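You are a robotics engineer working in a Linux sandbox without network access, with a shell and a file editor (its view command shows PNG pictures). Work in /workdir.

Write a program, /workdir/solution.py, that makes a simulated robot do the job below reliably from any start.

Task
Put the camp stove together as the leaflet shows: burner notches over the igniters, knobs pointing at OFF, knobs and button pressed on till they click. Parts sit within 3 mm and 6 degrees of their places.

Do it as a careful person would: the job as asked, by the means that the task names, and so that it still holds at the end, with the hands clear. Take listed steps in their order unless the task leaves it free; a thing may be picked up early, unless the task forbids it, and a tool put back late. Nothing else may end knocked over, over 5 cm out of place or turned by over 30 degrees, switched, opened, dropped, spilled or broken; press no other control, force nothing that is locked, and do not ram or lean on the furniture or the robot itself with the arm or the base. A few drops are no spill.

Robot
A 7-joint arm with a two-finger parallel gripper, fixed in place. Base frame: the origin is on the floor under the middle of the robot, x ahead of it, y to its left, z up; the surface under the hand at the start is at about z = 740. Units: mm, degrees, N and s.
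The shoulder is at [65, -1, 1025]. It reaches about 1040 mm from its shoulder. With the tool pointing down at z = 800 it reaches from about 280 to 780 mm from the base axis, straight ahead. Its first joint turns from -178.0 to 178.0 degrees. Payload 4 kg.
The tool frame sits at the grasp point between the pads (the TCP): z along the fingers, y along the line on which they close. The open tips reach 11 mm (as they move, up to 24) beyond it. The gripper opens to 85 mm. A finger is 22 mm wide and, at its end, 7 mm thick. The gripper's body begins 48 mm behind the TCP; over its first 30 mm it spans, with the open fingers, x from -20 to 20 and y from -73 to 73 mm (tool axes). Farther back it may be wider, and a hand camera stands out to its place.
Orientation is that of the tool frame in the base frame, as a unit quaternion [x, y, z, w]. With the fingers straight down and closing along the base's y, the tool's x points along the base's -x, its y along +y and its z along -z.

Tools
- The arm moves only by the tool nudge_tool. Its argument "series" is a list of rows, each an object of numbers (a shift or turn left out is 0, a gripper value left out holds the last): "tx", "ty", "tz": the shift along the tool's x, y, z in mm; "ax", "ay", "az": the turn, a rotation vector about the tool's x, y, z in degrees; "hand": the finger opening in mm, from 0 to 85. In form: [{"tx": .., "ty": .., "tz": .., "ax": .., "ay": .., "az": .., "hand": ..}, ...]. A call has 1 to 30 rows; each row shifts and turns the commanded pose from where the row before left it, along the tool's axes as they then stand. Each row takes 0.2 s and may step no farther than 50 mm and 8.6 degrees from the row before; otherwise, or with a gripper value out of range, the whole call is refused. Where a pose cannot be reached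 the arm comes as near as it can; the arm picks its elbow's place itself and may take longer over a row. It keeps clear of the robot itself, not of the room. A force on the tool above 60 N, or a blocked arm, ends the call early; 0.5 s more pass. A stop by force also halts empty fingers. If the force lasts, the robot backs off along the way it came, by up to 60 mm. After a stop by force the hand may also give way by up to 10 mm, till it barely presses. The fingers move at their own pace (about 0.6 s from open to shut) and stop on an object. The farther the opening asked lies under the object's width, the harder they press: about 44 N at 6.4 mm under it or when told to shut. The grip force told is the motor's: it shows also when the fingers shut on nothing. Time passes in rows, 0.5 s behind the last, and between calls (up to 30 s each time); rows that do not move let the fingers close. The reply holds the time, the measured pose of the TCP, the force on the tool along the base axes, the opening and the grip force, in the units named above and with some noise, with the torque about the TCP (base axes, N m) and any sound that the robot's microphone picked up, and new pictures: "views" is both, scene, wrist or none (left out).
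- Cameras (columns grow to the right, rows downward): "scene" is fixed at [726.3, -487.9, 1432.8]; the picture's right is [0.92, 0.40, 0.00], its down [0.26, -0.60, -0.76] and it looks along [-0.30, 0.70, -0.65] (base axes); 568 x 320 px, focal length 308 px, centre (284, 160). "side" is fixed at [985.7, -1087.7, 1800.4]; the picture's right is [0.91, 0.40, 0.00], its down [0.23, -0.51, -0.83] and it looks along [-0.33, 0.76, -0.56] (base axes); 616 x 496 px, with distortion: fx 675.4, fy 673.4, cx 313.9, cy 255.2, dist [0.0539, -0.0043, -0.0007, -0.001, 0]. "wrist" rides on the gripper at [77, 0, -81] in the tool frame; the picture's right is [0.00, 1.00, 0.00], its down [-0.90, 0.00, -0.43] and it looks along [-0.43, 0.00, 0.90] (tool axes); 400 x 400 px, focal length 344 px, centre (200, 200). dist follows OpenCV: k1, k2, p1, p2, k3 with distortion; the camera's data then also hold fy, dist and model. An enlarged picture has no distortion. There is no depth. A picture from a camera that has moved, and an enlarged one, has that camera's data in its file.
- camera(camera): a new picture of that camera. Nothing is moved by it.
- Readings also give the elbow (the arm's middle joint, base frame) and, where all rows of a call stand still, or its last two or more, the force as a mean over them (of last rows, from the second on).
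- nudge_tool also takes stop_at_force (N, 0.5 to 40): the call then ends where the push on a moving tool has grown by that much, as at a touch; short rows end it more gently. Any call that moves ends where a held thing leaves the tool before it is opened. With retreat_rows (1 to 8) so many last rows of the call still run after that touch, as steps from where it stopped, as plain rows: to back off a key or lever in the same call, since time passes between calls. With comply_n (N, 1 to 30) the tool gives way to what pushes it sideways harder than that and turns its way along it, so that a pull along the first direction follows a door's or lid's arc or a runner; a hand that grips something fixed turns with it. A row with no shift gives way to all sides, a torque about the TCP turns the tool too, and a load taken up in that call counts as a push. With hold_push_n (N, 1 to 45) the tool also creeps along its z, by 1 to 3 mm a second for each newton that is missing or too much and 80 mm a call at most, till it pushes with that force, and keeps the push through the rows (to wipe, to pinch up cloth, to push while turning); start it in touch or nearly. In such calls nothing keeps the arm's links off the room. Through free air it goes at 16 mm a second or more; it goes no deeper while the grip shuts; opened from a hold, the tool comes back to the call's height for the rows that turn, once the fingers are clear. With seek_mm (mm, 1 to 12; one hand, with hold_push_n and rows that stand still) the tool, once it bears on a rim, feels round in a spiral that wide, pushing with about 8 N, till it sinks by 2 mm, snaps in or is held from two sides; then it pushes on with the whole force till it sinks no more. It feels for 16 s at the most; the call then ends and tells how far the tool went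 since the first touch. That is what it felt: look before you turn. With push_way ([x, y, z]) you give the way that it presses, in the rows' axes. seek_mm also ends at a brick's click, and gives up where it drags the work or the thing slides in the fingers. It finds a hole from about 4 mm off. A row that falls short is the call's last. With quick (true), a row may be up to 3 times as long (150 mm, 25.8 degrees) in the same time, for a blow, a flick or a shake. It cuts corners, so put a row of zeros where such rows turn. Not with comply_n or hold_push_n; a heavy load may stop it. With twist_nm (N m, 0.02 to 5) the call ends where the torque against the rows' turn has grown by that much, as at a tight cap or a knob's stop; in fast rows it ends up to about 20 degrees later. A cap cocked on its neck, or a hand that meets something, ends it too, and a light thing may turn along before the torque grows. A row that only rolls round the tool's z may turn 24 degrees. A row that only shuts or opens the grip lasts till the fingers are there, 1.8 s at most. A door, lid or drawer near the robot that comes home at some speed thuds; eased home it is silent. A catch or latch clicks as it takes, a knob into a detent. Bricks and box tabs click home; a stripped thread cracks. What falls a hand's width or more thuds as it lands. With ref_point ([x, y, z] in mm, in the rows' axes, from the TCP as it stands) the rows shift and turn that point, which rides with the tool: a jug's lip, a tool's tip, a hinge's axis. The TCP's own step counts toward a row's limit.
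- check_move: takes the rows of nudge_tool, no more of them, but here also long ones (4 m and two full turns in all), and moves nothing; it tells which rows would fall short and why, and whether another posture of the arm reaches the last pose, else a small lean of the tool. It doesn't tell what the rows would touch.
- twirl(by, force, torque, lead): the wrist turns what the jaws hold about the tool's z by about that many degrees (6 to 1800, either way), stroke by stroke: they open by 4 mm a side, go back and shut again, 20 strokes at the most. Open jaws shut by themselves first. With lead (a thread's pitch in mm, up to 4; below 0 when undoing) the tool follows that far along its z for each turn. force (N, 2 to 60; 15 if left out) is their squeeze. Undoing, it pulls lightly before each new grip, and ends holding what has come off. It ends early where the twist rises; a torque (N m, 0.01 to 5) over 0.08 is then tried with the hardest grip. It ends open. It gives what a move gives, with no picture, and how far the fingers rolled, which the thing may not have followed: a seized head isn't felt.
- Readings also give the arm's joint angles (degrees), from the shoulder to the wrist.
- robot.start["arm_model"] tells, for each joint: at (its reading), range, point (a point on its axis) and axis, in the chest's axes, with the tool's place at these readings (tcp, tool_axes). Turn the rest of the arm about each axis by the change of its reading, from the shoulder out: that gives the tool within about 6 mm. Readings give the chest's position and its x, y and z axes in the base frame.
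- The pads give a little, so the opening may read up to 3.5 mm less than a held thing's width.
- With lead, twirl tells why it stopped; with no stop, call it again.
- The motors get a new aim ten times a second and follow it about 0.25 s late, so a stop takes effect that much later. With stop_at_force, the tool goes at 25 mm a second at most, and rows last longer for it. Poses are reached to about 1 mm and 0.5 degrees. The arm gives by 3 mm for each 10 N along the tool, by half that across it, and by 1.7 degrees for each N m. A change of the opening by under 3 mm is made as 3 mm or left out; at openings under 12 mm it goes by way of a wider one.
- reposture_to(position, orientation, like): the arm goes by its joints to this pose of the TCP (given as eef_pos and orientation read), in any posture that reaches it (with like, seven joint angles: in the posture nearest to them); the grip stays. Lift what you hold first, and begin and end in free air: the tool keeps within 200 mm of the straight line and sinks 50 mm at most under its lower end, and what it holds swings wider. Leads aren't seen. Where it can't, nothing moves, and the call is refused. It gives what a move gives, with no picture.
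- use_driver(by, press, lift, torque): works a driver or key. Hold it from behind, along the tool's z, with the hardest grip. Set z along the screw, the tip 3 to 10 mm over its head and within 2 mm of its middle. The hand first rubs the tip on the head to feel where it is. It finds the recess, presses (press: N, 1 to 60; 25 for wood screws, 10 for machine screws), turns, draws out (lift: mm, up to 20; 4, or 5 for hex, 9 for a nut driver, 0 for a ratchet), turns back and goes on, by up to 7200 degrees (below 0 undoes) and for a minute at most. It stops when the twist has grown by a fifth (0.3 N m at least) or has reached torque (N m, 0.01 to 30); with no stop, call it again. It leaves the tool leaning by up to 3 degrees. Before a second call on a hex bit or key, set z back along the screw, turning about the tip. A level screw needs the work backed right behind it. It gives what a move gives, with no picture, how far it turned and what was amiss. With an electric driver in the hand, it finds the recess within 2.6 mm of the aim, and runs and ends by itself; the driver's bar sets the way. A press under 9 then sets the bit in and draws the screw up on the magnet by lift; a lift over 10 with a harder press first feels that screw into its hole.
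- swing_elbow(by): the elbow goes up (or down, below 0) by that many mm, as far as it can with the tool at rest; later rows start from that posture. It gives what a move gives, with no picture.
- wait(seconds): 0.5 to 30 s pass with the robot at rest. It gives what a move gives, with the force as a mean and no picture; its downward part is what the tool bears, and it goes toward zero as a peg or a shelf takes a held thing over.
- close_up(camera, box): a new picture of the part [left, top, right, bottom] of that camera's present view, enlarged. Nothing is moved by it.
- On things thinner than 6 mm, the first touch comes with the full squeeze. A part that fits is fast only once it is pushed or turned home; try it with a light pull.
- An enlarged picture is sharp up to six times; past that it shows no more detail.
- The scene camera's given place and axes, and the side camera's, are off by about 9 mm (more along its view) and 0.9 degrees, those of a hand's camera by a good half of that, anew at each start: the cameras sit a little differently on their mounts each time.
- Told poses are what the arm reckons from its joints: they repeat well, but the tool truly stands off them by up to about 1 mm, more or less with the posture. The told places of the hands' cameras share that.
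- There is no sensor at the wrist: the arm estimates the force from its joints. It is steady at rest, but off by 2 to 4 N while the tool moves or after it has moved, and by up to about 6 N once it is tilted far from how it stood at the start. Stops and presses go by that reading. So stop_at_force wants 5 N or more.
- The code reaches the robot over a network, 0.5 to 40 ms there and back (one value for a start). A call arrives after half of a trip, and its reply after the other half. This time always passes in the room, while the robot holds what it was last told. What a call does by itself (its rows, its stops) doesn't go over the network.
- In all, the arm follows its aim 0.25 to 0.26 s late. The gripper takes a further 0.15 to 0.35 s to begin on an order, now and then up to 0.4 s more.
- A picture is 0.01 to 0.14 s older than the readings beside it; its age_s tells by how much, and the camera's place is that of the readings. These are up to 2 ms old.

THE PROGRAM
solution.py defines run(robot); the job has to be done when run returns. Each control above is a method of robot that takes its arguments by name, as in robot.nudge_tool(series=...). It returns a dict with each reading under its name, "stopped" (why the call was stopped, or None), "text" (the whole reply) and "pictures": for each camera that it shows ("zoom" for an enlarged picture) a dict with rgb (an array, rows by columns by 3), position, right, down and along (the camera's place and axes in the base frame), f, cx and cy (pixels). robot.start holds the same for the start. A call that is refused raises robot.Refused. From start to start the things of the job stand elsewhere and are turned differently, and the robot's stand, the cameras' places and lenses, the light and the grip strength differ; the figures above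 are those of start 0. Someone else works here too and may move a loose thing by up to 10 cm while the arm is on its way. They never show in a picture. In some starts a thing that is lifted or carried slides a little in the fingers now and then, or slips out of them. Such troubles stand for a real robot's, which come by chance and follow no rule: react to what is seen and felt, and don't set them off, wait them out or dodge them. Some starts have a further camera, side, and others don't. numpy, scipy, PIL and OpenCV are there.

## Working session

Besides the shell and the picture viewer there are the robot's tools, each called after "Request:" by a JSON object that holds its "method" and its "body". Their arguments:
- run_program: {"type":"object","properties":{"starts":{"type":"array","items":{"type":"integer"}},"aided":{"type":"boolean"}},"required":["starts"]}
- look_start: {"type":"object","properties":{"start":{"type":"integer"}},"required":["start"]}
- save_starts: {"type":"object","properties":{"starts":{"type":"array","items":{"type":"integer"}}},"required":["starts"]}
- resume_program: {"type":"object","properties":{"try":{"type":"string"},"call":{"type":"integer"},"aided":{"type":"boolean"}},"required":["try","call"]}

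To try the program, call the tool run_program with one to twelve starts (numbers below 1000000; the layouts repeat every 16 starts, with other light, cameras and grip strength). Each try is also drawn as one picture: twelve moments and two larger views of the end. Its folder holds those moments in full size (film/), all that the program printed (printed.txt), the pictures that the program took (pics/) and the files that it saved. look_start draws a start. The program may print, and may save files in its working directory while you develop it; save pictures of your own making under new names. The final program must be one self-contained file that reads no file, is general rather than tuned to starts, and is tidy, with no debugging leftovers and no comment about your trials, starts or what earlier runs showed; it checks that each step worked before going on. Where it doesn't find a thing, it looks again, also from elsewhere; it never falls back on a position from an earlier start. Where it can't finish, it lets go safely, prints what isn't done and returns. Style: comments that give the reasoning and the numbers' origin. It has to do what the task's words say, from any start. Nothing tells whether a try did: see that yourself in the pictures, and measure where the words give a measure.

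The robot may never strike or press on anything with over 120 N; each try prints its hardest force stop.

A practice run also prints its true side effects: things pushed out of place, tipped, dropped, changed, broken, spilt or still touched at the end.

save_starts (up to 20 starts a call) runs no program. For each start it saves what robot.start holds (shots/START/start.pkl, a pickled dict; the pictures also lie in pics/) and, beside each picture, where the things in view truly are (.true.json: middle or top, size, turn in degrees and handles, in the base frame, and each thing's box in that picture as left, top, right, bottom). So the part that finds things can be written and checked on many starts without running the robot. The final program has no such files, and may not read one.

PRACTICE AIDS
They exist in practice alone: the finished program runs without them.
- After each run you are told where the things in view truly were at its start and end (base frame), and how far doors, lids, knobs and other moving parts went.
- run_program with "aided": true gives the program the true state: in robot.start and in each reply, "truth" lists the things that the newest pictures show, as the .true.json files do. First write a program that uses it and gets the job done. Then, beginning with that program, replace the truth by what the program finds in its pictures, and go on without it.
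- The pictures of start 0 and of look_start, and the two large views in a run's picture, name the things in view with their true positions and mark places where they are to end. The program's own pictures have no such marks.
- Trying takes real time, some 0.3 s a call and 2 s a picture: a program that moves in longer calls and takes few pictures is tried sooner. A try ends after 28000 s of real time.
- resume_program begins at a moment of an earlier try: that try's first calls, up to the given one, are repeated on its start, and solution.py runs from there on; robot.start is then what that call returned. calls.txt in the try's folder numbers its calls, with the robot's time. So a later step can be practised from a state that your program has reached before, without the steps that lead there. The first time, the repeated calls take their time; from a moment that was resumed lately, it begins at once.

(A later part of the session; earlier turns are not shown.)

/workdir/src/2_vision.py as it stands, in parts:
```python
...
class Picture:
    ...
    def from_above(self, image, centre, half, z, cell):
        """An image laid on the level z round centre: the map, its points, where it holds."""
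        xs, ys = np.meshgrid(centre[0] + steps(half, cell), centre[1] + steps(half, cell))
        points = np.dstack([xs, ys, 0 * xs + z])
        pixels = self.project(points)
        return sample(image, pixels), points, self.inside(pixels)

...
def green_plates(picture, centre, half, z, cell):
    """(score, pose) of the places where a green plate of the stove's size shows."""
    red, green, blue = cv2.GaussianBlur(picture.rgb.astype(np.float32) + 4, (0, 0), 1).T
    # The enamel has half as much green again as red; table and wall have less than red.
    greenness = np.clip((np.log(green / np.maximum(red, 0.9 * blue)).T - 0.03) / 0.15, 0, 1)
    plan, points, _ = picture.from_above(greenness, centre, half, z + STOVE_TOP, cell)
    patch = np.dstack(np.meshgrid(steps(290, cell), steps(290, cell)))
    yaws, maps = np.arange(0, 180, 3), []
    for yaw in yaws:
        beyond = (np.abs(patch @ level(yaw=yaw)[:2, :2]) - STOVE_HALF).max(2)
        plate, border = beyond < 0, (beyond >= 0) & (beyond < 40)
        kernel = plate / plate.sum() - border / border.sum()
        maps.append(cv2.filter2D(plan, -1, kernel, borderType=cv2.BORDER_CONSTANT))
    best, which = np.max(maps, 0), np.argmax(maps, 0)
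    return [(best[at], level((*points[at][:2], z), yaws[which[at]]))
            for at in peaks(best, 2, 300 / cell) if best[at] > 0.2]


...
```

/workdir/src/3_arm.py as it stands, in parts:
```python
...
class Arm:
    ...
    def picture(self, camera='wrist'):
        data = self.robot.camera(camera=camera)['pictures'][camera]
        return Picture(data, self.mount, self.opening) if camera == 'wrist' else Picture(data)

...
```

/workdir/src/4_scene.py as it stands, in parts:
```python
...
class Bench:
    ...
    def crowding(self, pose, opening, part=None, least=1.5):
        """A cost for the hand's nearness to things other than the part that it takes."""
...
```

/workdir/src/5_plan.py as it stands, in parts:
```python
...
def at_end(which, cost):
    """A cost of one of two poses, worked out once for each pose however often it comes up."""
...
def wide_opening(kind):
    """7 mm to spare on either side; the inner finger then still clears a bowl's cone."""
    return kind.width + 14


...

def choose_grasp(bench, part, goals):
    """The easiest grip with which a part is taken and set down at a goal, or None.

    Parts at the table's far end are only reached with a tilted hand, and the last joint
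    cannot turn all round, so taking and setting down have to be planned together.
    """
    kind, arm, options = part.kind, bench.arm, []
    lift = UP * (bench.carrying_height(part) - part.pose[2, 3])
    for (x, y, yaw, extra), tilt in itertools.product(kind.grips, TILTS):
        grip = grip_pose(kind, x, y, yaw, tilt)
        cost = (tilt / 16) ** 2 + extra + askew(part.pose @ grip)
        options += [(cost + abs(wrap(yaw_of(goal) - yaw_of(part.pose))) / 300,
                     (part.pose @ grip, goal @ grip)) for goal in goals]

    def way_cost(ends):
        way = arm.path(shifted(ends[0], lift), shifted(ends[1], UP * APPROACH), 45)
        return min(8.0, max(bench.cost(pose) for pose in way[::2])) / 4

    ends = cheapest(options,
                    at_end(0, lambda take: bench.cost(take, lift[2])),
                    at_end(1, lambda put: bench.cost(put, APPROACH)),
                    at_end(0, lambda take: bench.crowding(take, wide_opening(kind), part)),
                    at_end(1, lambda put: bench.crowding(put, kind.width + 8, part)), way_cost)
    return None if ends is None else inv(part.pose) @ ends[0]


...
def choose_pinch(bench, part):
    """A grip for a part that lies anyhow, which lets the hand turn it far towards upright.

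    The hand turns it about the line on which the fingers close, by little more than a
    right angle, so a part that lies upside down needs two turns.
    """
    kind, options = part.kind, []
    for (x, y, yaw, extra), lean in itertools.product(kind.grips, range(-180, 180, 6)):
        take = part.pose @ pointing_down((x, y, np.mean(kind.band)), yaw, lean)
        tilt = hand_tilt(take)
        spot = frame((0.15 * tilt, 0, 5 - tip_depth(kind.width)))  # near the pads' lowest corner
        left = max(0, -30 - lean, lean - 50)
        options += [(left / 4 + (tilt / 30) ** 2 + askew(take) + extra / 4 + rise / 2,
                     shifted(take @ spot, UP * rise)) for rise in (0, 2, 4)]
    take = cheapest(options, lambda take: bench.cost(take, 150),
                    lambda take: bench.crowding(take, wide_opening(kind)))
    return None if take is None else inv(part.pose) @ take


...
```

View /tmp/m.png

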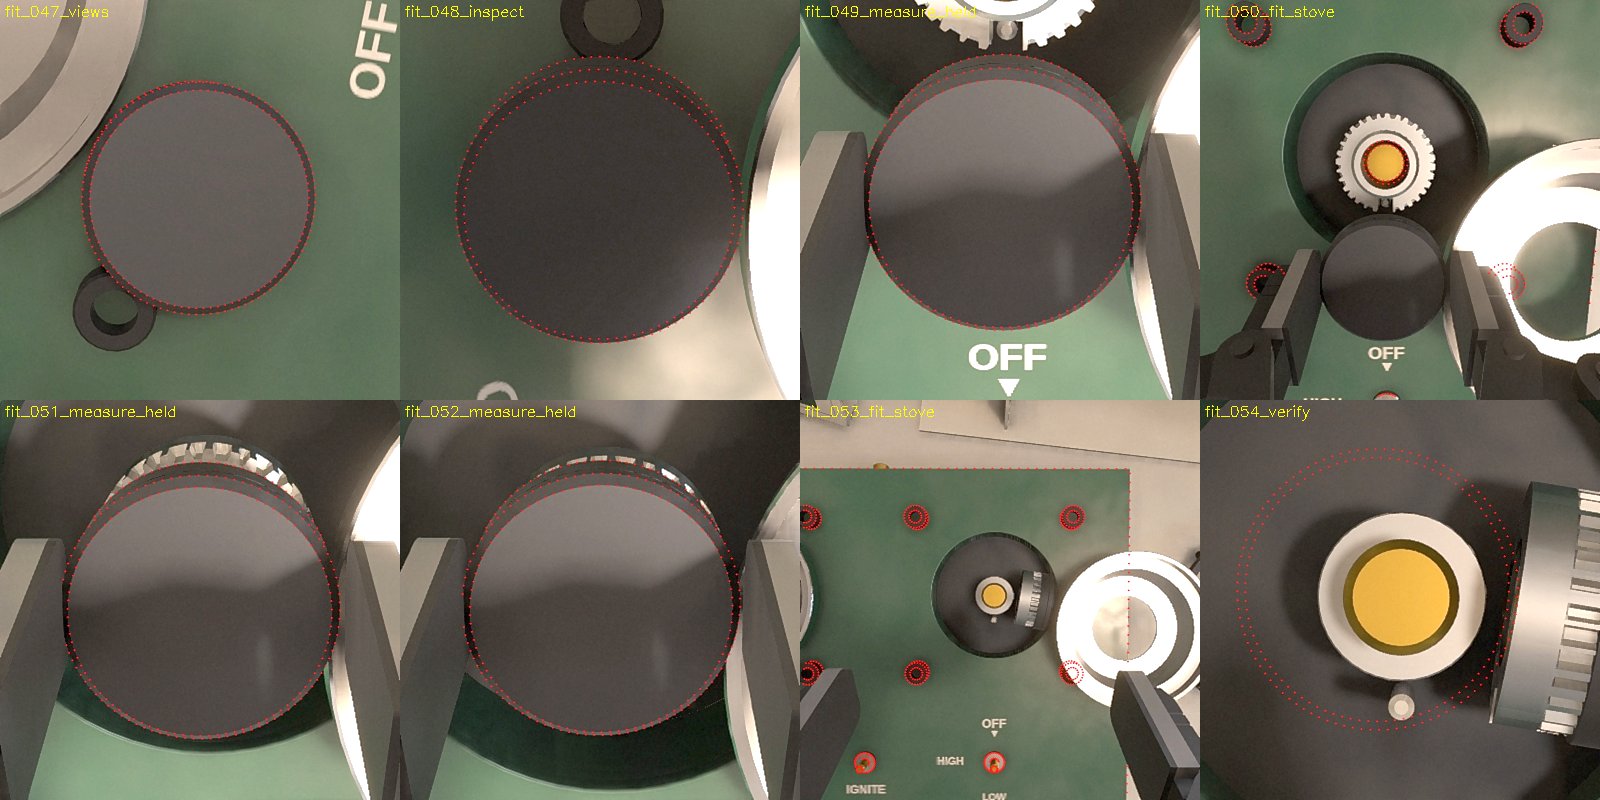

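```bash
cd /workdir && python - <<'E'
p='src/2_vision.py'; s=open(p).read()
old=s[s.index("    red, green, blue = cv2.GaussianBlur(picture.rgb"):s.index("    plan, points, _ = picture.from_above(greenness")]
new='''    colours = cv2.GaussianBlur(picture.rgb.astype(np.float32) + 4, (0, 0), 1)
    # The brightest fifth of a picture is mostly the pale table, which tells the colour cast.
    brightness = colours.sum(2)
    red, green, blue = (colours / np.median(colours[brightness > np.quantile(brightness, 0.8)], 0)).T
    # The enamel has twice as much green as red or blue, and much less where it gleams.
    greenness = np.clip((np.log(green / np.maximum(red, blue)).T - 0.05) / 0.15, 0, 1)
'''
s=s.replace(old,new); open(p,'w').write(s)

p='src/5_plan.py'; s=open(p).read()
s=s.replace('''def choose_grasp(bench, part, goals):''','''def bycatch(bench, take, part):
    """An endless cost if the closing fingers would meet anything besides the part."""
    return 0.0 if np.isfinite(bench.crowding(take, part.kind.width, part, least=0.5)) else np.inf


def choose_grasp(bench, part, goals):''')
s=s.replace('''                    at_end(1, lambda put: bench.crowding(put, kind.width + 8, part)), way_cost)''','''                    at_end(0, lambda take: bycatch(bench, take, part)),
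                    at_end(1, lambda put: bench.crowding(put, kind.width + 8, part)), way_cost)''')
s=s.replace('''                    lambda take: bench.crowding(take, wide_opening(kind)))''','''                    lambda take: bench.crowding(take, wide_opening(kind)),
                    lambda take: bycatch(bench, take, part))''')
open(p,'w').write(s)
E
python dev/green.py; python dev/plan.py
```

```text
below:  165:21/2(0.41) 29:17/0(0.35) 40:15/0(0.43) 30:15/0(0.41) 160:15/1(0.47) 171:13/2(0.44) 24:13/0(0.35) 25:12/2(0.46) 167:11/1(0.47) 27:11/2(0.49) 10:10/1(0.44) 0:10/1(0.45) 72:9/0(0.57) 5:9/1(0.40) 36
afar:  167:72/1(0.81) 114:57/1(0.73) 2:55/2(0.72) 134:53/0(0.77) 144:51/1(0.71) 164:48/0(0.75) 163:43/0(0.80) 147:43/0(0.79) 162:43/2(0.73) 160:43/1(0.80) 117:43/2(0.71) 150:42/0(0.73) 88 least 0.6474309
774
 0  0.0/  0  0.0/  0  0.1/  0  0.7/ -8  0.0/ -8  0.0/ -8  0.0/  8  0.0/  8  0.0/  0  0.0/  0  0.0/-23 17.3
 1  0.0/  0  0.0/  0  0.1/  0  2.7/ -7  0.0/ -8  0.0/ -8  0.0/  8  0.0/  0  0.0/  0  0.0/  0  0.0/ -8 15.7
 2  0.0/  0  0.0/  0  0.0/  0  0.1/ -8  0.0/ -8  0.0/ -8  0.0/ 16  0.0/ -8  0.0/  0  0.0/  0  0.0/ -8 17.0
 3  0.0/  0  0.0/  0  0.2/  0  0.0/  0  0.0/  8  0.2/  0  0.0/-16  0.0/  8  0.0/  0  0.0/  0  0.2/-16 16.1
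 4  0.0/  0  0.0/  8  0.0/ -8  0.0/-16  0.0/  8  0.0/ 15  0.0/ 16  0.0/ 23  0.0/ -7  0.0/  8  0.3/ 16 12.4
 5  0.0/  0  0.0/  0  0.5/  0  0.8/  8  0.4/ -8  0.5/ -8  0.0/  0  0.0/  0  0.0/  0  0.0/  0  0.0/  0 14.7
 6  0.0/  0  0.0/  0  0.0/ -8  0.1/  0  0.0/  8  0.0/  0  0.0/  8  0.0/ 23  0.0/  0  0.0/ -8  0.0/  8 17.1
 7  0.0/  0  0.0/  0  0.0/ -8  0.0/ -8  0.0/ -8  0.5/ -8  0.0/ 16  0.0/ 16  0.0/  0  0.0/  0  0.1/ 23 15.8
 8  0.0/  0  0.0/  0  0.0/  0  0.1/  0  0.0/  8  0.0/  7  0.0/ 23  0.2/ 16  0.0/ 16  0.3/ 16  0.0/ 16 12.0
 9  0.0/  0  0.0/  0  0.0/ -8  0.7/ -8  0.0/  8  0.0/ 29  0.0/ 16  0.0/ 29  0.0/  0  0.0/  0  0.0/  0 12.7
10  0.0/  0  0.0/  0  0.0/ -8  0.0/  0  0.0/ -8  0.0/ -8  0.0/  8  0.0/ 16  0.0/  0  0.0/  0  0.1/ 23 16.0
11  0.0/  0  0.0/  0  0.0/ -8  0.5/ -8  0.0/ 16  0.0/  8  0.6/ 29  0.0/  8  0.0/  7  0.0/  0  0.0/ -8 12.4
12  0.0/  0  0.0/  0  0.0/  0  0.1/  0  0.0/ -8  0.0/  8  0.4/ 16  0.0/  8  0.0/  0  0.0/  0  0.0/ -7 16.3
13  0.0/  0  0.0/  0  0.0/ -8  0.0/  0  0.5/  8  0.0/  8  0.0/ 23  0.0/ 16  0.0/  8  0.0/  0  0.3/ 23 11.9
14  0.0/  0  0.0/  0  0.0/  0  0.2/  8  0.0/ -8  0.1/ -7  0.0/  8  0.0/  8  0.0/  0  0.0/  0  0.0/ -8 17.1
15  0.0/  0  0.0/  0  0.0/ -8  0.0/-16  0.0/ 16  0.0/ 16  0.2/ 16  0.3/ 23  0.0/  0  0.0/  8  0.0/ 16 12.2
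```

```bash
cd /workdir && wc -l src/*.py && cat src/1_shapes.py src/2_vision.py
```

```text
  456 src/1_shapes.py
  365 src/2_vision.py
  169 src/3_arm.py
  341 src/4_scene.py
  151 src/5_plan.py
  371 src/6_job.py
 1853 total
"""Put the camp stove together in the order of its leaflet.

Drip bowls, burner heads, flame caps, pan supports, knobs, igniter button.

Everything is found by laying edge models of the stove and its parts over pictures of the
hand camera. A held part and its seat are measured from one and the same pose just above
the seat, so that errors of the arm and of the camera's mount cancel. Each part is felt
home by force and looked at again before the next one is fetched.

Units are mm, degrees, N and s. Poses are 4 x 4 matrices in the robot's base frame.
"""
import copy
import dataclasses
import functools
import heapq
import itertools
import re

import cv2
import numpy as np
from scipy.optimize import least_squares
from scipy.spatial.transform import Rotation


class Trouble(Exception):
    """A step did not work out; the message says what was seen or felt."""


# ---------------------------------------------------------------------------- geometry

UP = np.array([0.0, 0.0, 1.0])
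inv = np.linalg.inv
norm = np.linalg.norm


def frame(place=(0, 0, 0), turn=(0, 0, 0)):
    """A pose from a place and a rotation vector."""
    pose = np.eye(4)
    pose[:3, :3] = cv2.Rodrigues(np.radians(np.asarray(turn, float)))[0]
    pose[:3, 3] = place
    return pose


def level(place=(0, 0, 0), yaw=0.0):
    return frame(place, (0, 0, yaw))


def pointing_down(place, yaw, tilt=0.0):
    """A tool pose with x towards yaw; a tilt swings the fingers to the camera's side."""
    return level(place, yaw) @ np.diag([1.0, -1, -1, 1]) @ frame(turn=(0, tilt, 0))


def shifted(pose, by):
    return frame(by) @ pose


def carry(pose, points):
    """Points of a pose's own frame, in the frame that the pose is given in."""
    return np.asarray(points, float) @ pose[:3, :3].T + pose[:3, 3]


def turn_of(pose):
    return np.degrees(Rotation.from_matrix(pose[:3, :3]).as_rotvec())


def azimuth(vector):
    return np.degrees(np.arctan2(vector[1], vector[0]))


def yaw_of(pose):
    return azimuth(pose[:, 0])


def tilt_of(pose):
    return np.degrees(np.arccos(np.clip(pose[2, 2], -1, 1)))


def wrap(angle, period=360.0):
    return (angle + period / 2) % period - period / 2


def steps(span, step):
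    """Offsets from -span to span that include zero."""
    count = int(round(span / step))
    return np.arange(-count, count + 1) * step


def grid(*axes):
    return np.array(list(itertools.product(*axes)), float)


# ------------------------------------------------------------------------------ shapes

# An edge shows from everywhere, only where its outer side faces the eye (the foot of a
# wall), or only where it faces away (a rounded edge, which is sharp as an outline alone).
# A part that has toppled also shows the edges under it and the outline of its round wall.
ALWAYS, FACING, AWAY, UNDER, OUTLINE = range(5)


class Shape:
    """The edges that a thing shows, and upright tubes and boxes that fill its body."""

    def __init__(self, spacing=1.5):
        self.spacing = spacing
        self.points = np.zeros((0, 3))
        self.tangents = np.zeros((0, 3))
        self.sides = np.zeros(0, int)
        self.tubes = []
        self.boxes = []

    def _add(self, points, tangents, side):
        self.points = np.vstack([self.points, points])
        self.tangents = np.vstack([self.tangents, tangents])
        self.sides = np.append(self.sides, np.full(len(points), side))

    def circle(self, radius, z, side=ALWAYS, at=(0, 0), count=None):
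        count = count or max(16, int(2 * np.pi * radius / self.spacing))
        angle = (np.arange(count) + 0.5) * 2 * np.pi / count
        cos, sin = np.cos(angle), np.sin(angle)
        points = np.column_stack([at[0] + radius * cos, at[1] + radius * sin, 0 * cos + z])
        self._add(points, np.column_stack([-sin, cos, 0 * cos]), side)

    def line(self, start, end, side=ALWAYS, spacing=None):
        """A straight edge; its outer side is on the right, seen from above."""
        start, way = np.array(start, float), np.subtract(end, start)
        count = max(2, int(norm(way) / (spacing or self.spacing)))
        along = (np.arange(count)[:, None] + 0.5) / count
        self._add(start + along * way, np.tile(way / norm(way), (count, 1)), side)

    def rectangle(self, x0, x1, half, z, side=ALWAYS, yaw=0.0, corner=0.0, spacing=None):
        """A level rectangle along x, turned by yaw, without its rounded corners."""
        corners = carry(level(yaw=yaw),
                        [(x0, -half, z), (x1, -half, z), (x1, half, z), (x0, half, z)])
        for start, end in zip(corners, np.roll(corners, -1, 0)):
            cut = corner * (end - start) / norm(end - start)
            self.line(start + cut, end - cut, side, spacing)

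    def wall(self, radius, z0, z1):
        for yaw in range(0, 360, 12):
            self.line(*carry(level(yaw=yaw), [(radius, 0, z0), (radius, 0, z1)]), OUTLINE)

    def tube(self, inner, outer, z0, z1, at=(0, 0)):
        self.tubes.append((np.array(at, float), inner, outer, z0, z1))

    def box(self, low, high, yaw=0.0):
        pose = level(yaw=yaw) @ frame(np.add(low, high) / 2)
        self.boxes.append((inv(pose), np.abs(np.subtract(high, low)) / 2))

    def shown(self, eye):
        """The indices of the edge points that show from eye, unless a body hides them."""
        rays = eye - self.points
        facing = (np.cross(self.tangents, UP) * rays).sum(1) >= 0
        below, aslant = rays[:, 2] < 0, norm(rays[:, :2], axis=1)
        # Of a wall's lines, 12 degrees apart, the one that the ray grazes is its outline.
        grazed = (np.abs((self.points * rays)[:, :2].sum(1))
                  < np.sin(np.radians(6.5)) * aslant * norm(self.points[:, :2], axis=1))
        return np.flatnonzero(np.choose(self.sides, [
            True, facing | below, facing == below, below, grazed & (aslant > 1.5 * rays[:, 2])]))

    def round_part(self):
        """The same shape with only those edges that stay the same when it turns on its axis."""
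        other = copy.copy(self)
        keep = np.abs((self.points * self.tangents)[:, :2].sum(1)) < 1e-6
        other.points, other.tangents = self.points[keep], self.tangents[keep]
        other.sides = self.sides[keep]
        return other

    def hides(self, eye, points):
        """Which of the points lie behind or in the body, seen from eye."""
        skin = 0.2  # keeps an edge from being hidden by the very body it lies on
        hidden = np.zeros(len(points), bool)
        ray = eye - points + 1e-9
        for at, inner, outer, z0, z1 in self.tubes:
            ends = (np.array([[z0 + skin], [z1 - skin]]) - points[:, 2]) / ray[:, 2]
            first, last = np.clip(np.sort(ends, 0), 0, 1)
            start, way = points[:, :2] - at, ray[:, :2]
            nearest = np.clip(-(start * way).sum(1) / (way * way).sum(1), first, last)
            radii = [norm(start + t[:, None] * way, axis=1) for t in (nearest, first, last)]
            hidden |= ((last > first) & (radii[0] < outer - skin)
                       & (np.maximum(radii[1], radii[2]) > inner + skin))
        for into, half in self.boxes:
            start, way = carry(into, points), ray @ into[:3, :3].T
            ends = np.sort([(skin - half - start) / way, (half - skin - start) / way], 0)
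            hidden |= np.maximum(ends[0].max(1), 0) < np.minimum(ends[1].min(1), 1)
        return hidden

    def distance(self, points):
        """The least distance of the points from the body; below zero inside it."""
        excesses = [np.abs(carry(into, points)) - half for into, half in self.boxes]
        for at, inner, outer, z0, z1 in self.tubes:
            radius, z = norm(points[:, :2] - at, axis=1), points[:, 2]
            beside = np.maximum(radius - outer, inner - radius) if inner else radius - outer
            excesses.append(np.column_stack([beside, np.maximum(z - z1, z0 - z)]))
        return min((norm(np.maximum(e, 0), axis=1) + np.minimum(e.max(1), 0)).min()
                   for e in excesses)


TABLE_Z = 740.0  # as the task tells it

# The kit's dimensions were triangulated with the hand camera, to about 0.2 mm. A thing's
# origin is the middle of its underside. The stove's x runs along its front towards the
# small burner and its y to its back, which is where the OFF marks lie from the stems.
STOVE_HALF = np.array([210.0, 135.0])
STOVE_TOP, WELL_FLOOR = 70.0, 50.0
STEM_FOOT, STEM_TOP = 73.0, 83.5
LARGE, SMALL = (-103.0, 35.0), (103.0, 35.0)
LEFT_STEM, MIDDLE_STEM, RIGHT_STEM = (-103.0, -98.0), (0.0, -98.0), (103.0, -98.0)
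LEG_RADIUS = 86.0
DIAGONALS = (45, 135, 225, 315)


def stove_shape():
    shape = Shape(3.0)
    shape.rectangle(-STOVE_HALF[0], STOVE_HALF[0], STOVE_HALF[1], STOVE_TOP, spacing=7)
    shape.box((*-STOVE_HALF, 0), (*STOVE_HALF, WELL_FLOOR))
    shape.box((-7, 135, 20), (7, 152, 50))  # gas inlet
    # The top leaves a square free round each burner, which a tube narrows to the well.
    for x0, y0, x1, y1 in ((-210, -135, 210, -25), (-210, 95, 210, 135), (-210, -26, -163, 96),
                           (-43, -26, 43, 96), (163, -26, 210, 96)):
        shape.box((x0, y0, 0), (x1, y1, STOVE_TOP))
    for burner, well, pedestal in ((LARGE, 60.1, 22.0), (SMALL, 50.1, 15.0)):
        shape.tube(well, 88, 0, STOVE_TOP, burner)
        shape.tube(0, pedestal, 0, STOVE_TOP, burner)
        shape.circle(well, STOVE_TOP, at=burner)
        shape.circle(pedestal, STOVE_TOP, at=burner, count=48)
        shape.circle(8.25, 81.3, at=burner, count=24)  # the jet and its chamfer
        shape.circle(10.0, 79.4, at=burner, count=24)
        shape.tube(0, 10.0, STOVE_TOP, 79.4, burner)
        shape.tube(0, 8.25, 79.0, 81.3, burner)
        igniter = (burner[0], burner[1] - pedestal - 4)
        shape.circle(2.25, 77.3, at=igniter, count=8)
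        shape.tube(0, 2.25, 0, 77.3, igniter)
        for yaw in DIAGONALS:
            socket = burner + level(yaw=yaw)[:2, 0] * LEG_RADIUS
            shape.circle(8.45, 77.0, at=socket, count=24)
            shape.circle(8.45, STOVE_TOP, FACING, at=socket, count=24)
            shape.circle(4.75, 77.0, at=socket)
            shape.tube(4.75, 8.45, STOVE_TOP, 77.0, socket)
    for stem in (LEFT_STEM, MIDDLE_STEM, RIGHT_STEM):
        shape.circle(7.85, STEM_FOOT, at=stem, count=36)
        shape.circle(2.3, STEM_TOP, at=stem, count=12)
        shape.circle(3.5, STEM_FOOT, FACING, at=stem)
        shape.tube(0, 3.5, STEM_FOOT, STEM_TOP - 1.2, stem)
    return shape


def bowl_shape(rim, hole):
    """A floor with a hole, a cone, a flat flange and an upright lip 2.5 mm thick."""
    shape = Shape(3.0)
    for radius, z in ((rim, 26.7), (rim - 2.5, 26.7), (rim - 11.5, 18.7), (rim - 16.6, 2.7),
                      (hole, 2.7)):
        shape.circle(radius, z)
    shape.circle(rim - 2.5, 18.9, AWAY)
    for radius, z in ((rim, 16.5), (rim - 14, 0), (hole, 0)):
        shape.circle(radius, z, UNDER)
    shape.tube(rim - 2.5, rim, 16.5, 26.7)
    shape.tube(rim - 11.5, rim, 16.5, 18.7)
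    shape.tube(rim - 14, rim - 10, 2.7, 11)
    shape.tube(hole, rim - 14, 0, 2.7)
    return shape


def head_shape(radius):
    """A toothed ring with a chamfered boss; the notch, 7.1 mm wide, lies towards -y."""
    shape, boss, half = Shape(), radius - 7.25, 3.55
    shape.circle(radius, 0, FACING)
    shape.circle(boss, 14, FACING)
    shape.circle(boss, 18.5)
    shape.circle(boss - 1.5, 20)
    shape.circle(10.6, 20)
    shape.circle(10.6, 0, UNDER)
    shape.wall(radius, 0, 14)
    back, mouth = -radius + 6.8, -np.sqrt(radius ** 2 - half ** 2)
    for x in (-half, half):
        shape.line((x, back, 14), (x, mouth, 14), spacing=0.3)
    shape.line((-half, back, 14), (half, back, 14), spacing=0.6)
    shape.tube(10.6, boss, 0, 18.5)
    shape.tube(10.6, boss - 1.5, 18, 20)
    shape.tube(10.6, radius, 0, 14)
    return shape


def puck_shape(radius, height, chamfer, hollow):
    """A flame cap or the button: a cylinder with a chamfered top and a hollow under it."""
    shape = Shape(radius / 16)
    shape.circle(radius, 0, FACING)
    shape.circle(radius, height - chamfer)
    shape.circle(radius - chamfer, height)
    shape.circle(hollow, 0, UNDER)
    shape.wall(radius, 0, height - chamfer)
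    shape.tube(0, radius, 0, height - chamfer)
    shape.tube(0, radius - chamfer, 0, height)
    return shape


def button_shape():
    shape = puck_shape(10, 18, 2, 4.8)
    shape.circle(10, 10.85, FACING)  # a seam
    return shape


def support_shape():
    """A ring on four legs, each with a prong on top that points inwards."""
    shape = Shape(4.0)
    shape.circle(89.4, 22.0)
    shape.circle(82.4, 22.5)
    shape.circle(89.4, 16, FACING)
    shape.circle(82.4, 16, AWAY)
    shape.tube(82.4, 89.4, 16, 22.5)
    for yaw in DIAGONALS:
        leg = level(yaw=yaw)[:2, 0] * LEG_RADIUS
        shape.rectangle(34.3, 88.6, 2.75, 40.2, AWAY, yaw, 1.0, spacing=1.5)
        shape.rectangle(34.3, 81.0, 2.75, 30.6, FACING, yaw, 1.0, spacing=1.5)
        shape.circle(3.9, 1.2, FACING, at=leg)
        shape.box((34.3, -2.75, 30.6), (88.6, 2.75, 40.2), yaw)
        shape.tube(0, 3.9, 1.2, 32, leg)
    return shape


def knob_shape():
    """A disc with a bar across it; the white pointer on the bar lies towards +y."""
    shape = Shape(1.2)
    shape.circle(18.8, 0.2, FACING)
    shape.circle(18.8, 11.5)
    shape.circle(17.6, 12.7)
    shape.circle(4.8, 0, UNDER, count=72)
    shape.wall(18.8, 0, 11.5)
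    shape.rectangle(-17.6, 17.6, 5.75, 26.3, AWAY, 90, 2.0)
    shape.rectangle(3.1, 18.1, 1.5, 27.5, ALWAYS, 90, 0.2, spacing=0.6)
    shape.tube(0, 18.8, 0, 11.5)
    shape.tube(0, 17.6, 11, 12.7)
    shape.box((-5.75, -17.6, 12), (5.75, 17.6, 26.3))
    return shape


STOVE = stove_shape()

# The hand camera as the robot tells it; its true mount is measured at the start.
CAMERA_TILT = 25.48
CAMERA = frame((76.8, 0, -80.5), (0, -CAMERA_TILT, 0)) @ level(yaw=90)
PAD_HALF = 11.0


def tip_depth(opening):
    """How far the fingertips reach beyond the TCP, as felt by touching a table."""
    return np.interp(opening, (0, 12, 25, 45, 60, 70, 85), (23.4, 24, 23.4, 21.1, 18.5, 16, 10.7))


@functools.lru_cache(None)
def hand_shape(opening):
    """Boxes round fingers, links, camera and wrist; its points cover their faces."""
    shape, half, tip = Shape(), opening / 2, tip_depth(opening)
    blocks = [((-20, -73, -110), (20, 73, -52)), ((-58, -18, -120), (-35, 18, -80)),
              ((-48, -48, -360), (48, 48, -95))]
    for side in (-1, 1):
        blocks += [((-PAD_HALF, side * half, tip - 16), (PAD_HALF, side * (half + 7.5), tip)),
                   ((-12, side * half, tip - 40), (12, side * (half + 12), tip - 16)),
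                   ((-20, side * half, -52), (20, side * (half + 31), tip - 38))]
    for low, high in blocks:
        shape.box(low, high)
    blocks += [((60, -22, -110), (102, 22, -76)), ((40, -45, -175), (92, 45, -120))]
< truncated lines 370-557 >
...els[:, None] + offsets[:, None] * normals[:, None]
        beside = 1.2 * normals[:, None, ::-1] * [1, -1]
        left, middle, right = (sample(self.image, lines + k * beside) for k in (-1, 0, 1))
        profile = (left + middle + right) / 3
        slope = norm(profile[:, 2:] - profile[:, :-2], axis=2)
        before, here, after = slope[:, :-2], slope[:, 1:-1], slope[:, 2:]
        askew = norm(right - left, axis=2)[:, 2:-2] / 2.4
        offsets = offsets[2:-2]
        peak = (here >= before) & (here > after) & (here > 2 * self.grain) & (askew < 0.6 * here)
        merit = peak * np.minimum(here, 12 * self.grain) * np.exp(-(offsets / window) ** 2)
        best = np.arange(len(pixels)), merit.argmax(1)
        bend = np.minimum(before[best] - 2 * here[best] + after[best], -1e-9)
        found = offsets[best[1]] + 0.25 * (before[best] - after[best]) / bend
        return np.where(merit[best] > 0, found, np.nan)

    def from_above(self, image, centre, half, z, cell):
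        """An image laid on the level z round centre: the map, its points, where it holds."""
        xs, ys = np.meshgrid(centre[0] + steps(half, cell), centre[1] + steps(half, cell))
        points = np.dstack([xs, ys, 0 * xs + z])
        pixels = self.project(points)
        return sample(image, pixels), points, self.inside(pixels)

    def plan_edges(self, z, cell, bodies, masked=None):
        """The edge field and the points of what shows on the level z, past bodies and a mask."""
        centre = self.ground(TABLE_Z)
        half = min(300.0, 0.62 * self.size[0] / self.scale(centre[None]))
        plan, points, valid = self.from_above(self.image, centre, half, z, cell)
        coarse = points[::5, ::5]
        clear = self.unhidden(coarse.reshape(-1, 3), bodies).reshape(coarse.shape[:2])
        valid &= cv2.resize(clear.astype(np.uint8), valid.shape) > 0
        if masked is not None:
            valid &= self.from_above(masked, centre, half, z, cell)[0] == 0
        return edge_field(plan, valid)[0], points


def rank_poses(shape, guesses, shifts, picture, bodies, tolerance, most=500):
    """(score, pose) with the best of the shifts for each guess, best first.

    The score is the share of the shown edge points (so many at most) that have a like edge
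    within tolerance mm.
    """
    field = spread(picture.field, max(0.8, tolerance * picture.scale(guesses[0][None, :3, 3])))
    ranked = []
    for guess in guesses:
        which, normals = picture.edges(shape, guess, bodies)
        if len(which) < 12:
            ranked.append((0.0, guess))
            continue
        some = slice(None, None, 1 + len(which) // most)
        points, (nx, ny) = carry(guess, shape.points[which[some]]), normals[some].T
        found = sample(field, picture.project(points + shifts[:, None]))
        scores = (found[..., 0] * (nx * nx - ny * ny) + found[..., 1] * 2 * nx * ny).mean(1)
        ranked.append((scores.max(), shifted(guess, shifts[scores.argmax()])))
    return sorted(ranked, key=lambda entry: -entry[0])


class Fit:
    """A fitted pose, the share of the edges that were found, and the pose's spread."""

    def __init__(self, pose, quality=0.0, spread=np.full(6, np.inf)):
        self.pose, self.quality, self.spread = pose, quality, spread


# As the task tells, the hand camera is about 5 mm and 0.5 degrees off, more along its view.
MOUNT_DOUBT = (5, 5, 10, 0.5, 0.5, 0.5)
STANDING = (5, 5, 0.01, 0.01, 0.01, 5)  # the doubt of a thing that stands on a known level,
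FREE = (5, 5, 3, 4, 4, 5)  # of one that may be a little raised or tilted,
ANYHOW = (8, 8, 15, 15, 15, 15)  # and of one that has fallen


def refine(shape, pose, pictures, bodies, doubt, windows=(1.0, 0.6, 0.35, 0.35), expected=None,
           axes=np.eye(4), mount_too=False):
    """Pull a shape's edges on to those of the pictures, by robust least squares.

    The pose stays near expected (else near itself) as far as doubt says: three shifts and
    three turns, about axes that are given in the shape's frame. windows are the search
    widths in mm, round by round. With mount_too the pictures' mount is fitted as well.
    """
    expected = pose if expected is None else expected
    doubt = np.concatenate([doubt, MOUNT_DOUBT if mount_too else []])
    mount = pictures[0].mount
    away = inv(expected @ axes) @ pose @ axes
    state = np.concatenate([away[:3, 3], turn_of(away), mount[:3, 3], turn_of(mount)])
    state = state[:len(doubt)]

    def placed(values):
        thing = expected @ axes @ frame(values[:3], values[3:6]) @ inv(axes)
        return thing, frame(values[6:9], values[9:]) if mount_too else mount

    for window in windows:
        pose, mount = placed(state)
        probes = [placed(state + 1e-3 * unit) for unit in np.eye(len(state))]
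        rows, shown, matched = [], 0, 0
        for picture in pictures:
            picture.mount = mount
            which, normals = picture.edges(shape, pose, bodies)
            if len(which) < 12:
                continue
            points = shape.points[which]
            pixels, scale = picture.project(carry(pose, points)), picture.scale(carry(pose, points))
            reach = max(1.5, window * scale)
            gaps = picture.nearest_edges(pixels, normals, reach)
            slopes = [((picture.project(carry(thing, points), picture.told @ other) - pixels)
                       * normals).sum(1) / 1e-3 for thing, other in probes]
            # Errors along an edge go together, so a picture counts as 60 points at most.
            noise = max(0.35, 0.06 * scale)
            trust = np.full(len(gaps), min(1.0, 60 / len(gaps)) / noise ** 2)
            softness = np.full(len(gaps), max(noise, 0.3 * reach))
            rows.append(np.column_stack([gaps, trust, softness] + slopes)[~np.isnan(gaps)])
            shown += len(gaps)
            matched += (np.abs(gaps) < max(0.9, 0.25 * scale)).sum()
        if shown < 12:
            return Fit(pose)
        rows, change = np.vstack(rows), np.zeros(len(state))
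        (gaps, trust, softness), slopes = rows[:, :3].T, rows[:, 3:]
        for _ in range(6):
            weighted = slopes.T * trust / (1 + ((gaps - slopes @ change) / softness) ** 2)
            normal = weighted @ slopes + np.diag(doubt ** -2.0)
            change = np.linalg.solve(normal, weighted @ gaps - state / doubt ** 2)
        state = state + change
    pose, mount = placed(state)
    for picture in pictures:
        picture.mount = mount
    return Fit(pose, matched / shown, np.sqrt(np.diag(inv(normal)))[:6])


def peaks(scores, count, apart):
    """The indices of a map's highest values, at least apart cells from each other."""
    scores = scores.astype(np.float32)
    for _ in range(count):
        row, column = np.unravel_index(scores.argmax(), scores.shape)
        yield row, column
        cv2.circle(scores, (int(column), int(row)), int(apart), -1e9, -1)


def green_plates(picture, centre, half, z, cell):
    """(score, pose) of the places where a green plate of the stove's size shows."""
    colours = cv2.GaussianBlur(picture.rgb.astype(np.float32) + 4, (0, 0), 1)
    # The brightest fifth of a picture is mostly the pale table, which tells the colour cast.
    brightness = colours.sum(2)
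    red, green, blue = (colours / np.median(colours[brightness > np.quantile(brightness, 0.8)], 0)).T
    # The enamel has twice as much green as red or blue, and much less where it gleams.
    greenness = np.clip((np.log(green / np.maximum(red, blue)).T - 0.05) / 0.15, 0, 1)
    plan, points, _ = picture.from_above(greenness, centre, half, z + STOVE_TOP, cell)
    patch = np.dstack(np.meshgrid(steps(290, cell), steps(290, cell)))
    yaws, maps = np.arange(0, 180, 3), []
    for yaw in yaws:
        beyond = (np.abs(patch @ level(yaw=yaw)[:2, :2]) - STOVE_HALF).max(2)
        plate, border = beyond < 0, (beyond >= 0) & (beyond < 40)
        kernel = plate / plate.sum() - border / border.sum()
        maps.append(cv2.filter2D(plan, -1, kernel, borderType=cv2.BORDER_CONSTANT))
    best, which = np.max(maps, 0), np.argmax(maps, 0)
    return [(best[at], level((*points[at][:2], z), yaws[which[at]]))
            for at in peaks(best, 2, 300 / cell) if best[at] > 0.2]


def spot_rings(picture, bodies):
    """(score, kind, place) wherever the circles of a part that stands on the table show."""
    cell = 1.0

    @functools.lru_cache(None)
    def field_at(height):
        field, points = picture.plan_edges(TABLE_Z + height, cell, bodies)
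        return spread(field, 1.2), points

    spots = []
    for kind in KINDS:
        scores = 0
        for radius, height in kind.rings:
            field, points = field_at(height)
            x, y = np.meshgrid(steps(radius + 2, cell), steps(radius + 2, cell))
            ring = np.maximum(0, 1 - np.abs(np.hypot(x, y) - radius) / cell)
            angle = 2 * np.arctan2(y, x)
            for channel, wave in enumerate((np.cos(angle), np.sin(angle))):
                scores += cv2.filter2D(field[..., channel], -1, ring * wave / ring.sum(),
                                       borderType=cv2.BORDER_CONSTANT) / len(kind.rings)
        spots += [(float(scores[at]), kind, np.array([*points[at][:2], TABLE_Z]))
                  for at in peaks(scores, 3, kind.radius / cell) if scores[at] > 0.4]
    return spots


def has_look(picture, kind, place):
    """Whether the colour at a place is a kind's, measured against what lies round it."""
    angles = np.radians(np.arange(0, 360, 10))
    circle = np.column_stack([np.cos(angles), np.sin(angles), 0 * angles])

    def colour(radii, z):
        pixels = picture.project(np.vstack([place + r * circle + z * UP for r in radii]))
        pixels = pixels[picture.inside(pixels)]
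        return np.median(sample(picture.image, pixels[None])[0], 0) ** 2 if len(pixels) else 1

    hollow = kind.width < kind.radius / 4
    radii = [kind.radius - 4] if hollow else [0.5 * kind.radius, 0.75 * kind.radius]
    tone = colour(radii, kind.rings[0][1]) / colour([kind.radius + 12, kind.radius + 18], 0)
    tone = tone * np.ones(3)
    # Black parts have 0.2 to 0.6 of the table's brightness and bare metal 0.8 or more.
    if kind.look == 'red':
        return tone[0] > 1.25 * tone[1]
    return tone.mean() < 0.7 if kind.look == 'dark' else tone.mean() > 0.55


def search(shape, guesses, picture, bodies, span, turn):
    """The best (score, pose) within span mm and turn degrees of the guesses, coarse to fine."""
    reach = norm(shape.points[:, :2], axis=1).max()
    while True:
        step = max(0.6, span / 8)
        turn_step = np.degrees(1.3 * step / reach)
        poses = [guess @ level(yaw=yaw) for guess in guesses for yaw in steps(turn, turn_step)]
        shifts = grid(steps(span, step), steps(span, step), [0])
        ranked = rank_poses(shape, poses, shifts, picture, bodies, 0.7 * step)
        if step < 1.3:
            return ranked[0]
        guesses, span, turn = [ranked[0][1]], 2 * step, min(turn, 1.5 * turn_step)


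def strays(picture, kind, z, bodies):
    """Places on the level z with edges all round, at a kind's size, that no body explains."""
    known, cell = np.zeros(picture.size[::-1], np.uint8), max(1.0, kind.size / 40)
    for shape, pose in bodies:
        which, _ = picture.edges(shape, pose, bodies)
        for pixel in picture.project(carry(pose, shape.points[which])):
            cv2.circle(known, pixel.round().astype(int).tolist(), 3, 1, -1)
    field, points = picture.plan_edges(z, cell, [], known)
    field, sides = spread(field, 0.08 * kind.size / cell + 0.5), []
    x, y = np.meshgrid(steps(1.1 * kind.size, cell), steps(1.1 * kind.size, cell))
    for angle in np.radians(np.arange(0, 360, 30)):
        out, radius = x * np.cos(angle) + y * np.sin(angle), np.hypot(x, y)
        sector = (out > np.maximum(0.6 * kind.radius, 0.93 * radius)) & (radius < 1.1 * kind.size)
        across = field @ np.float32([np.cos(2 * angle), np.sin(2 * angle)])
        sides.append(cv2.dilate(across, sector.astype(np.uint8)))
    scores = cv2.GaussianBlur(np.clip(sides, 0, 1).mean(0), (0, 0), 0.1 * kind.size / cell)
    # A closed outline scores about 1, a disc on edge 0.7, and a corner or a shadow less.
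    return [points[at] for at in peaks(scores, 5, kind.size / cell) if scores[at] > 0.68]


def fit_anyhow(kind, picture, place):
    """Fits, best first, of a part that lies anyhow on table or stove, in the line to place."""
    rings, eye = kind.shape.round_part(), picture.camera[:3, 3]
    ray, centred = (place - eye) / (place - eye)[2], frame(-UP * kind.height / 2)
    lowest = eye + ray * (TABLE_Z + kind.height / 2 - eye[2])
    tolerance, apart = min(2.5, kind.size / 22), 15 if kind.radius < 40 else 12
    guesses = [level(lowest, heading) @ frame(turn=(0, tilt, 0)) @ centred
               for tilt in range(0, 181, apart) for heading in
               np.linspace(0, 360, 2 + int(360 * np.sin(np.radians(tilt)) / apart))[1:]]
    aside = steps(2 + kind.size / 4, 1.3 * tolerance)
    shifts = grid(aside, aside, np.linspace(0, 90, 5 if kind.radius < 40 else 7))
    shifts[:, :2] += shifts[:, 2:] * ray[:2]
    # The round edges give a rough tilt. Most things come to rest flat, so that is tried first.
    ranked = rank_poses(rings, guesses, shifts, picture, [], tolerance, most=100)
    ranked.sort(key=lambda entry: -entry[0] - 0.1 * (abs(entry[1][2, 2]) > 0.999))
    windows, unlike, fits = np.geomspace(2 * tolerance, 0.5, 4), [], []
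    for _, pose in ranked:
        if len(unlike) < 10 and all(pose[:, 2] @ other < 0.93 for other in unlike):
            unlike.append(pose[:, 2])
            pose = refine(rings, pose, [picture], [], ANYHOW, windows).pose
            # The other edges tell the turn about the axis, and then the tilt more closely.
            for turns in (grid([0], [0], kind.yaws), grid(steps(16, 4), steps(16, 4), [0])):
                turned = [pose @ inv(centred) @ frame(turn=turn) @ centred for turn in turns]
                near = grid(steps(tolerance, tolerance), steps(tolerance, tolerance), [0])
                _, pose = rank_poses(kind.shape, turned, near, picture, [], min(1.2, tolerance))[0]
            fits.append(refine(kind.shape, pose, [picture], [], ANYHOW, windows))
    return sorted(fits, key=lambda fit: -fit.quality)


def fit_in_views(shape, pose, first, second, bodies):
    """A pose that one picture gave, with its depth taken from a second one."""
    ray = pose[:3, 3] - first.camera[:3, 3]
    _, pose = rank_poses(shape, [pose], np.outer(steps(30, 1.5), ray / norm(ray)), second, [], 1.2)[0]
    fit = refine(shape, pose, [first, second], bodies, ANYHOW, (2.5, 1.5, 1.2, 0.8, 0.8))
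    # The told poses of the hand are up to 1 mm off, which each picture is allowed for.
    singly = [refine(shape, fit.pose, [picture], bodies, [1.0] * 6, (1, 0.6, 0.4))
              for picture in (first, second)]
    return Fit(fit.pose, np.mean([single.quality for single in singly]))
```

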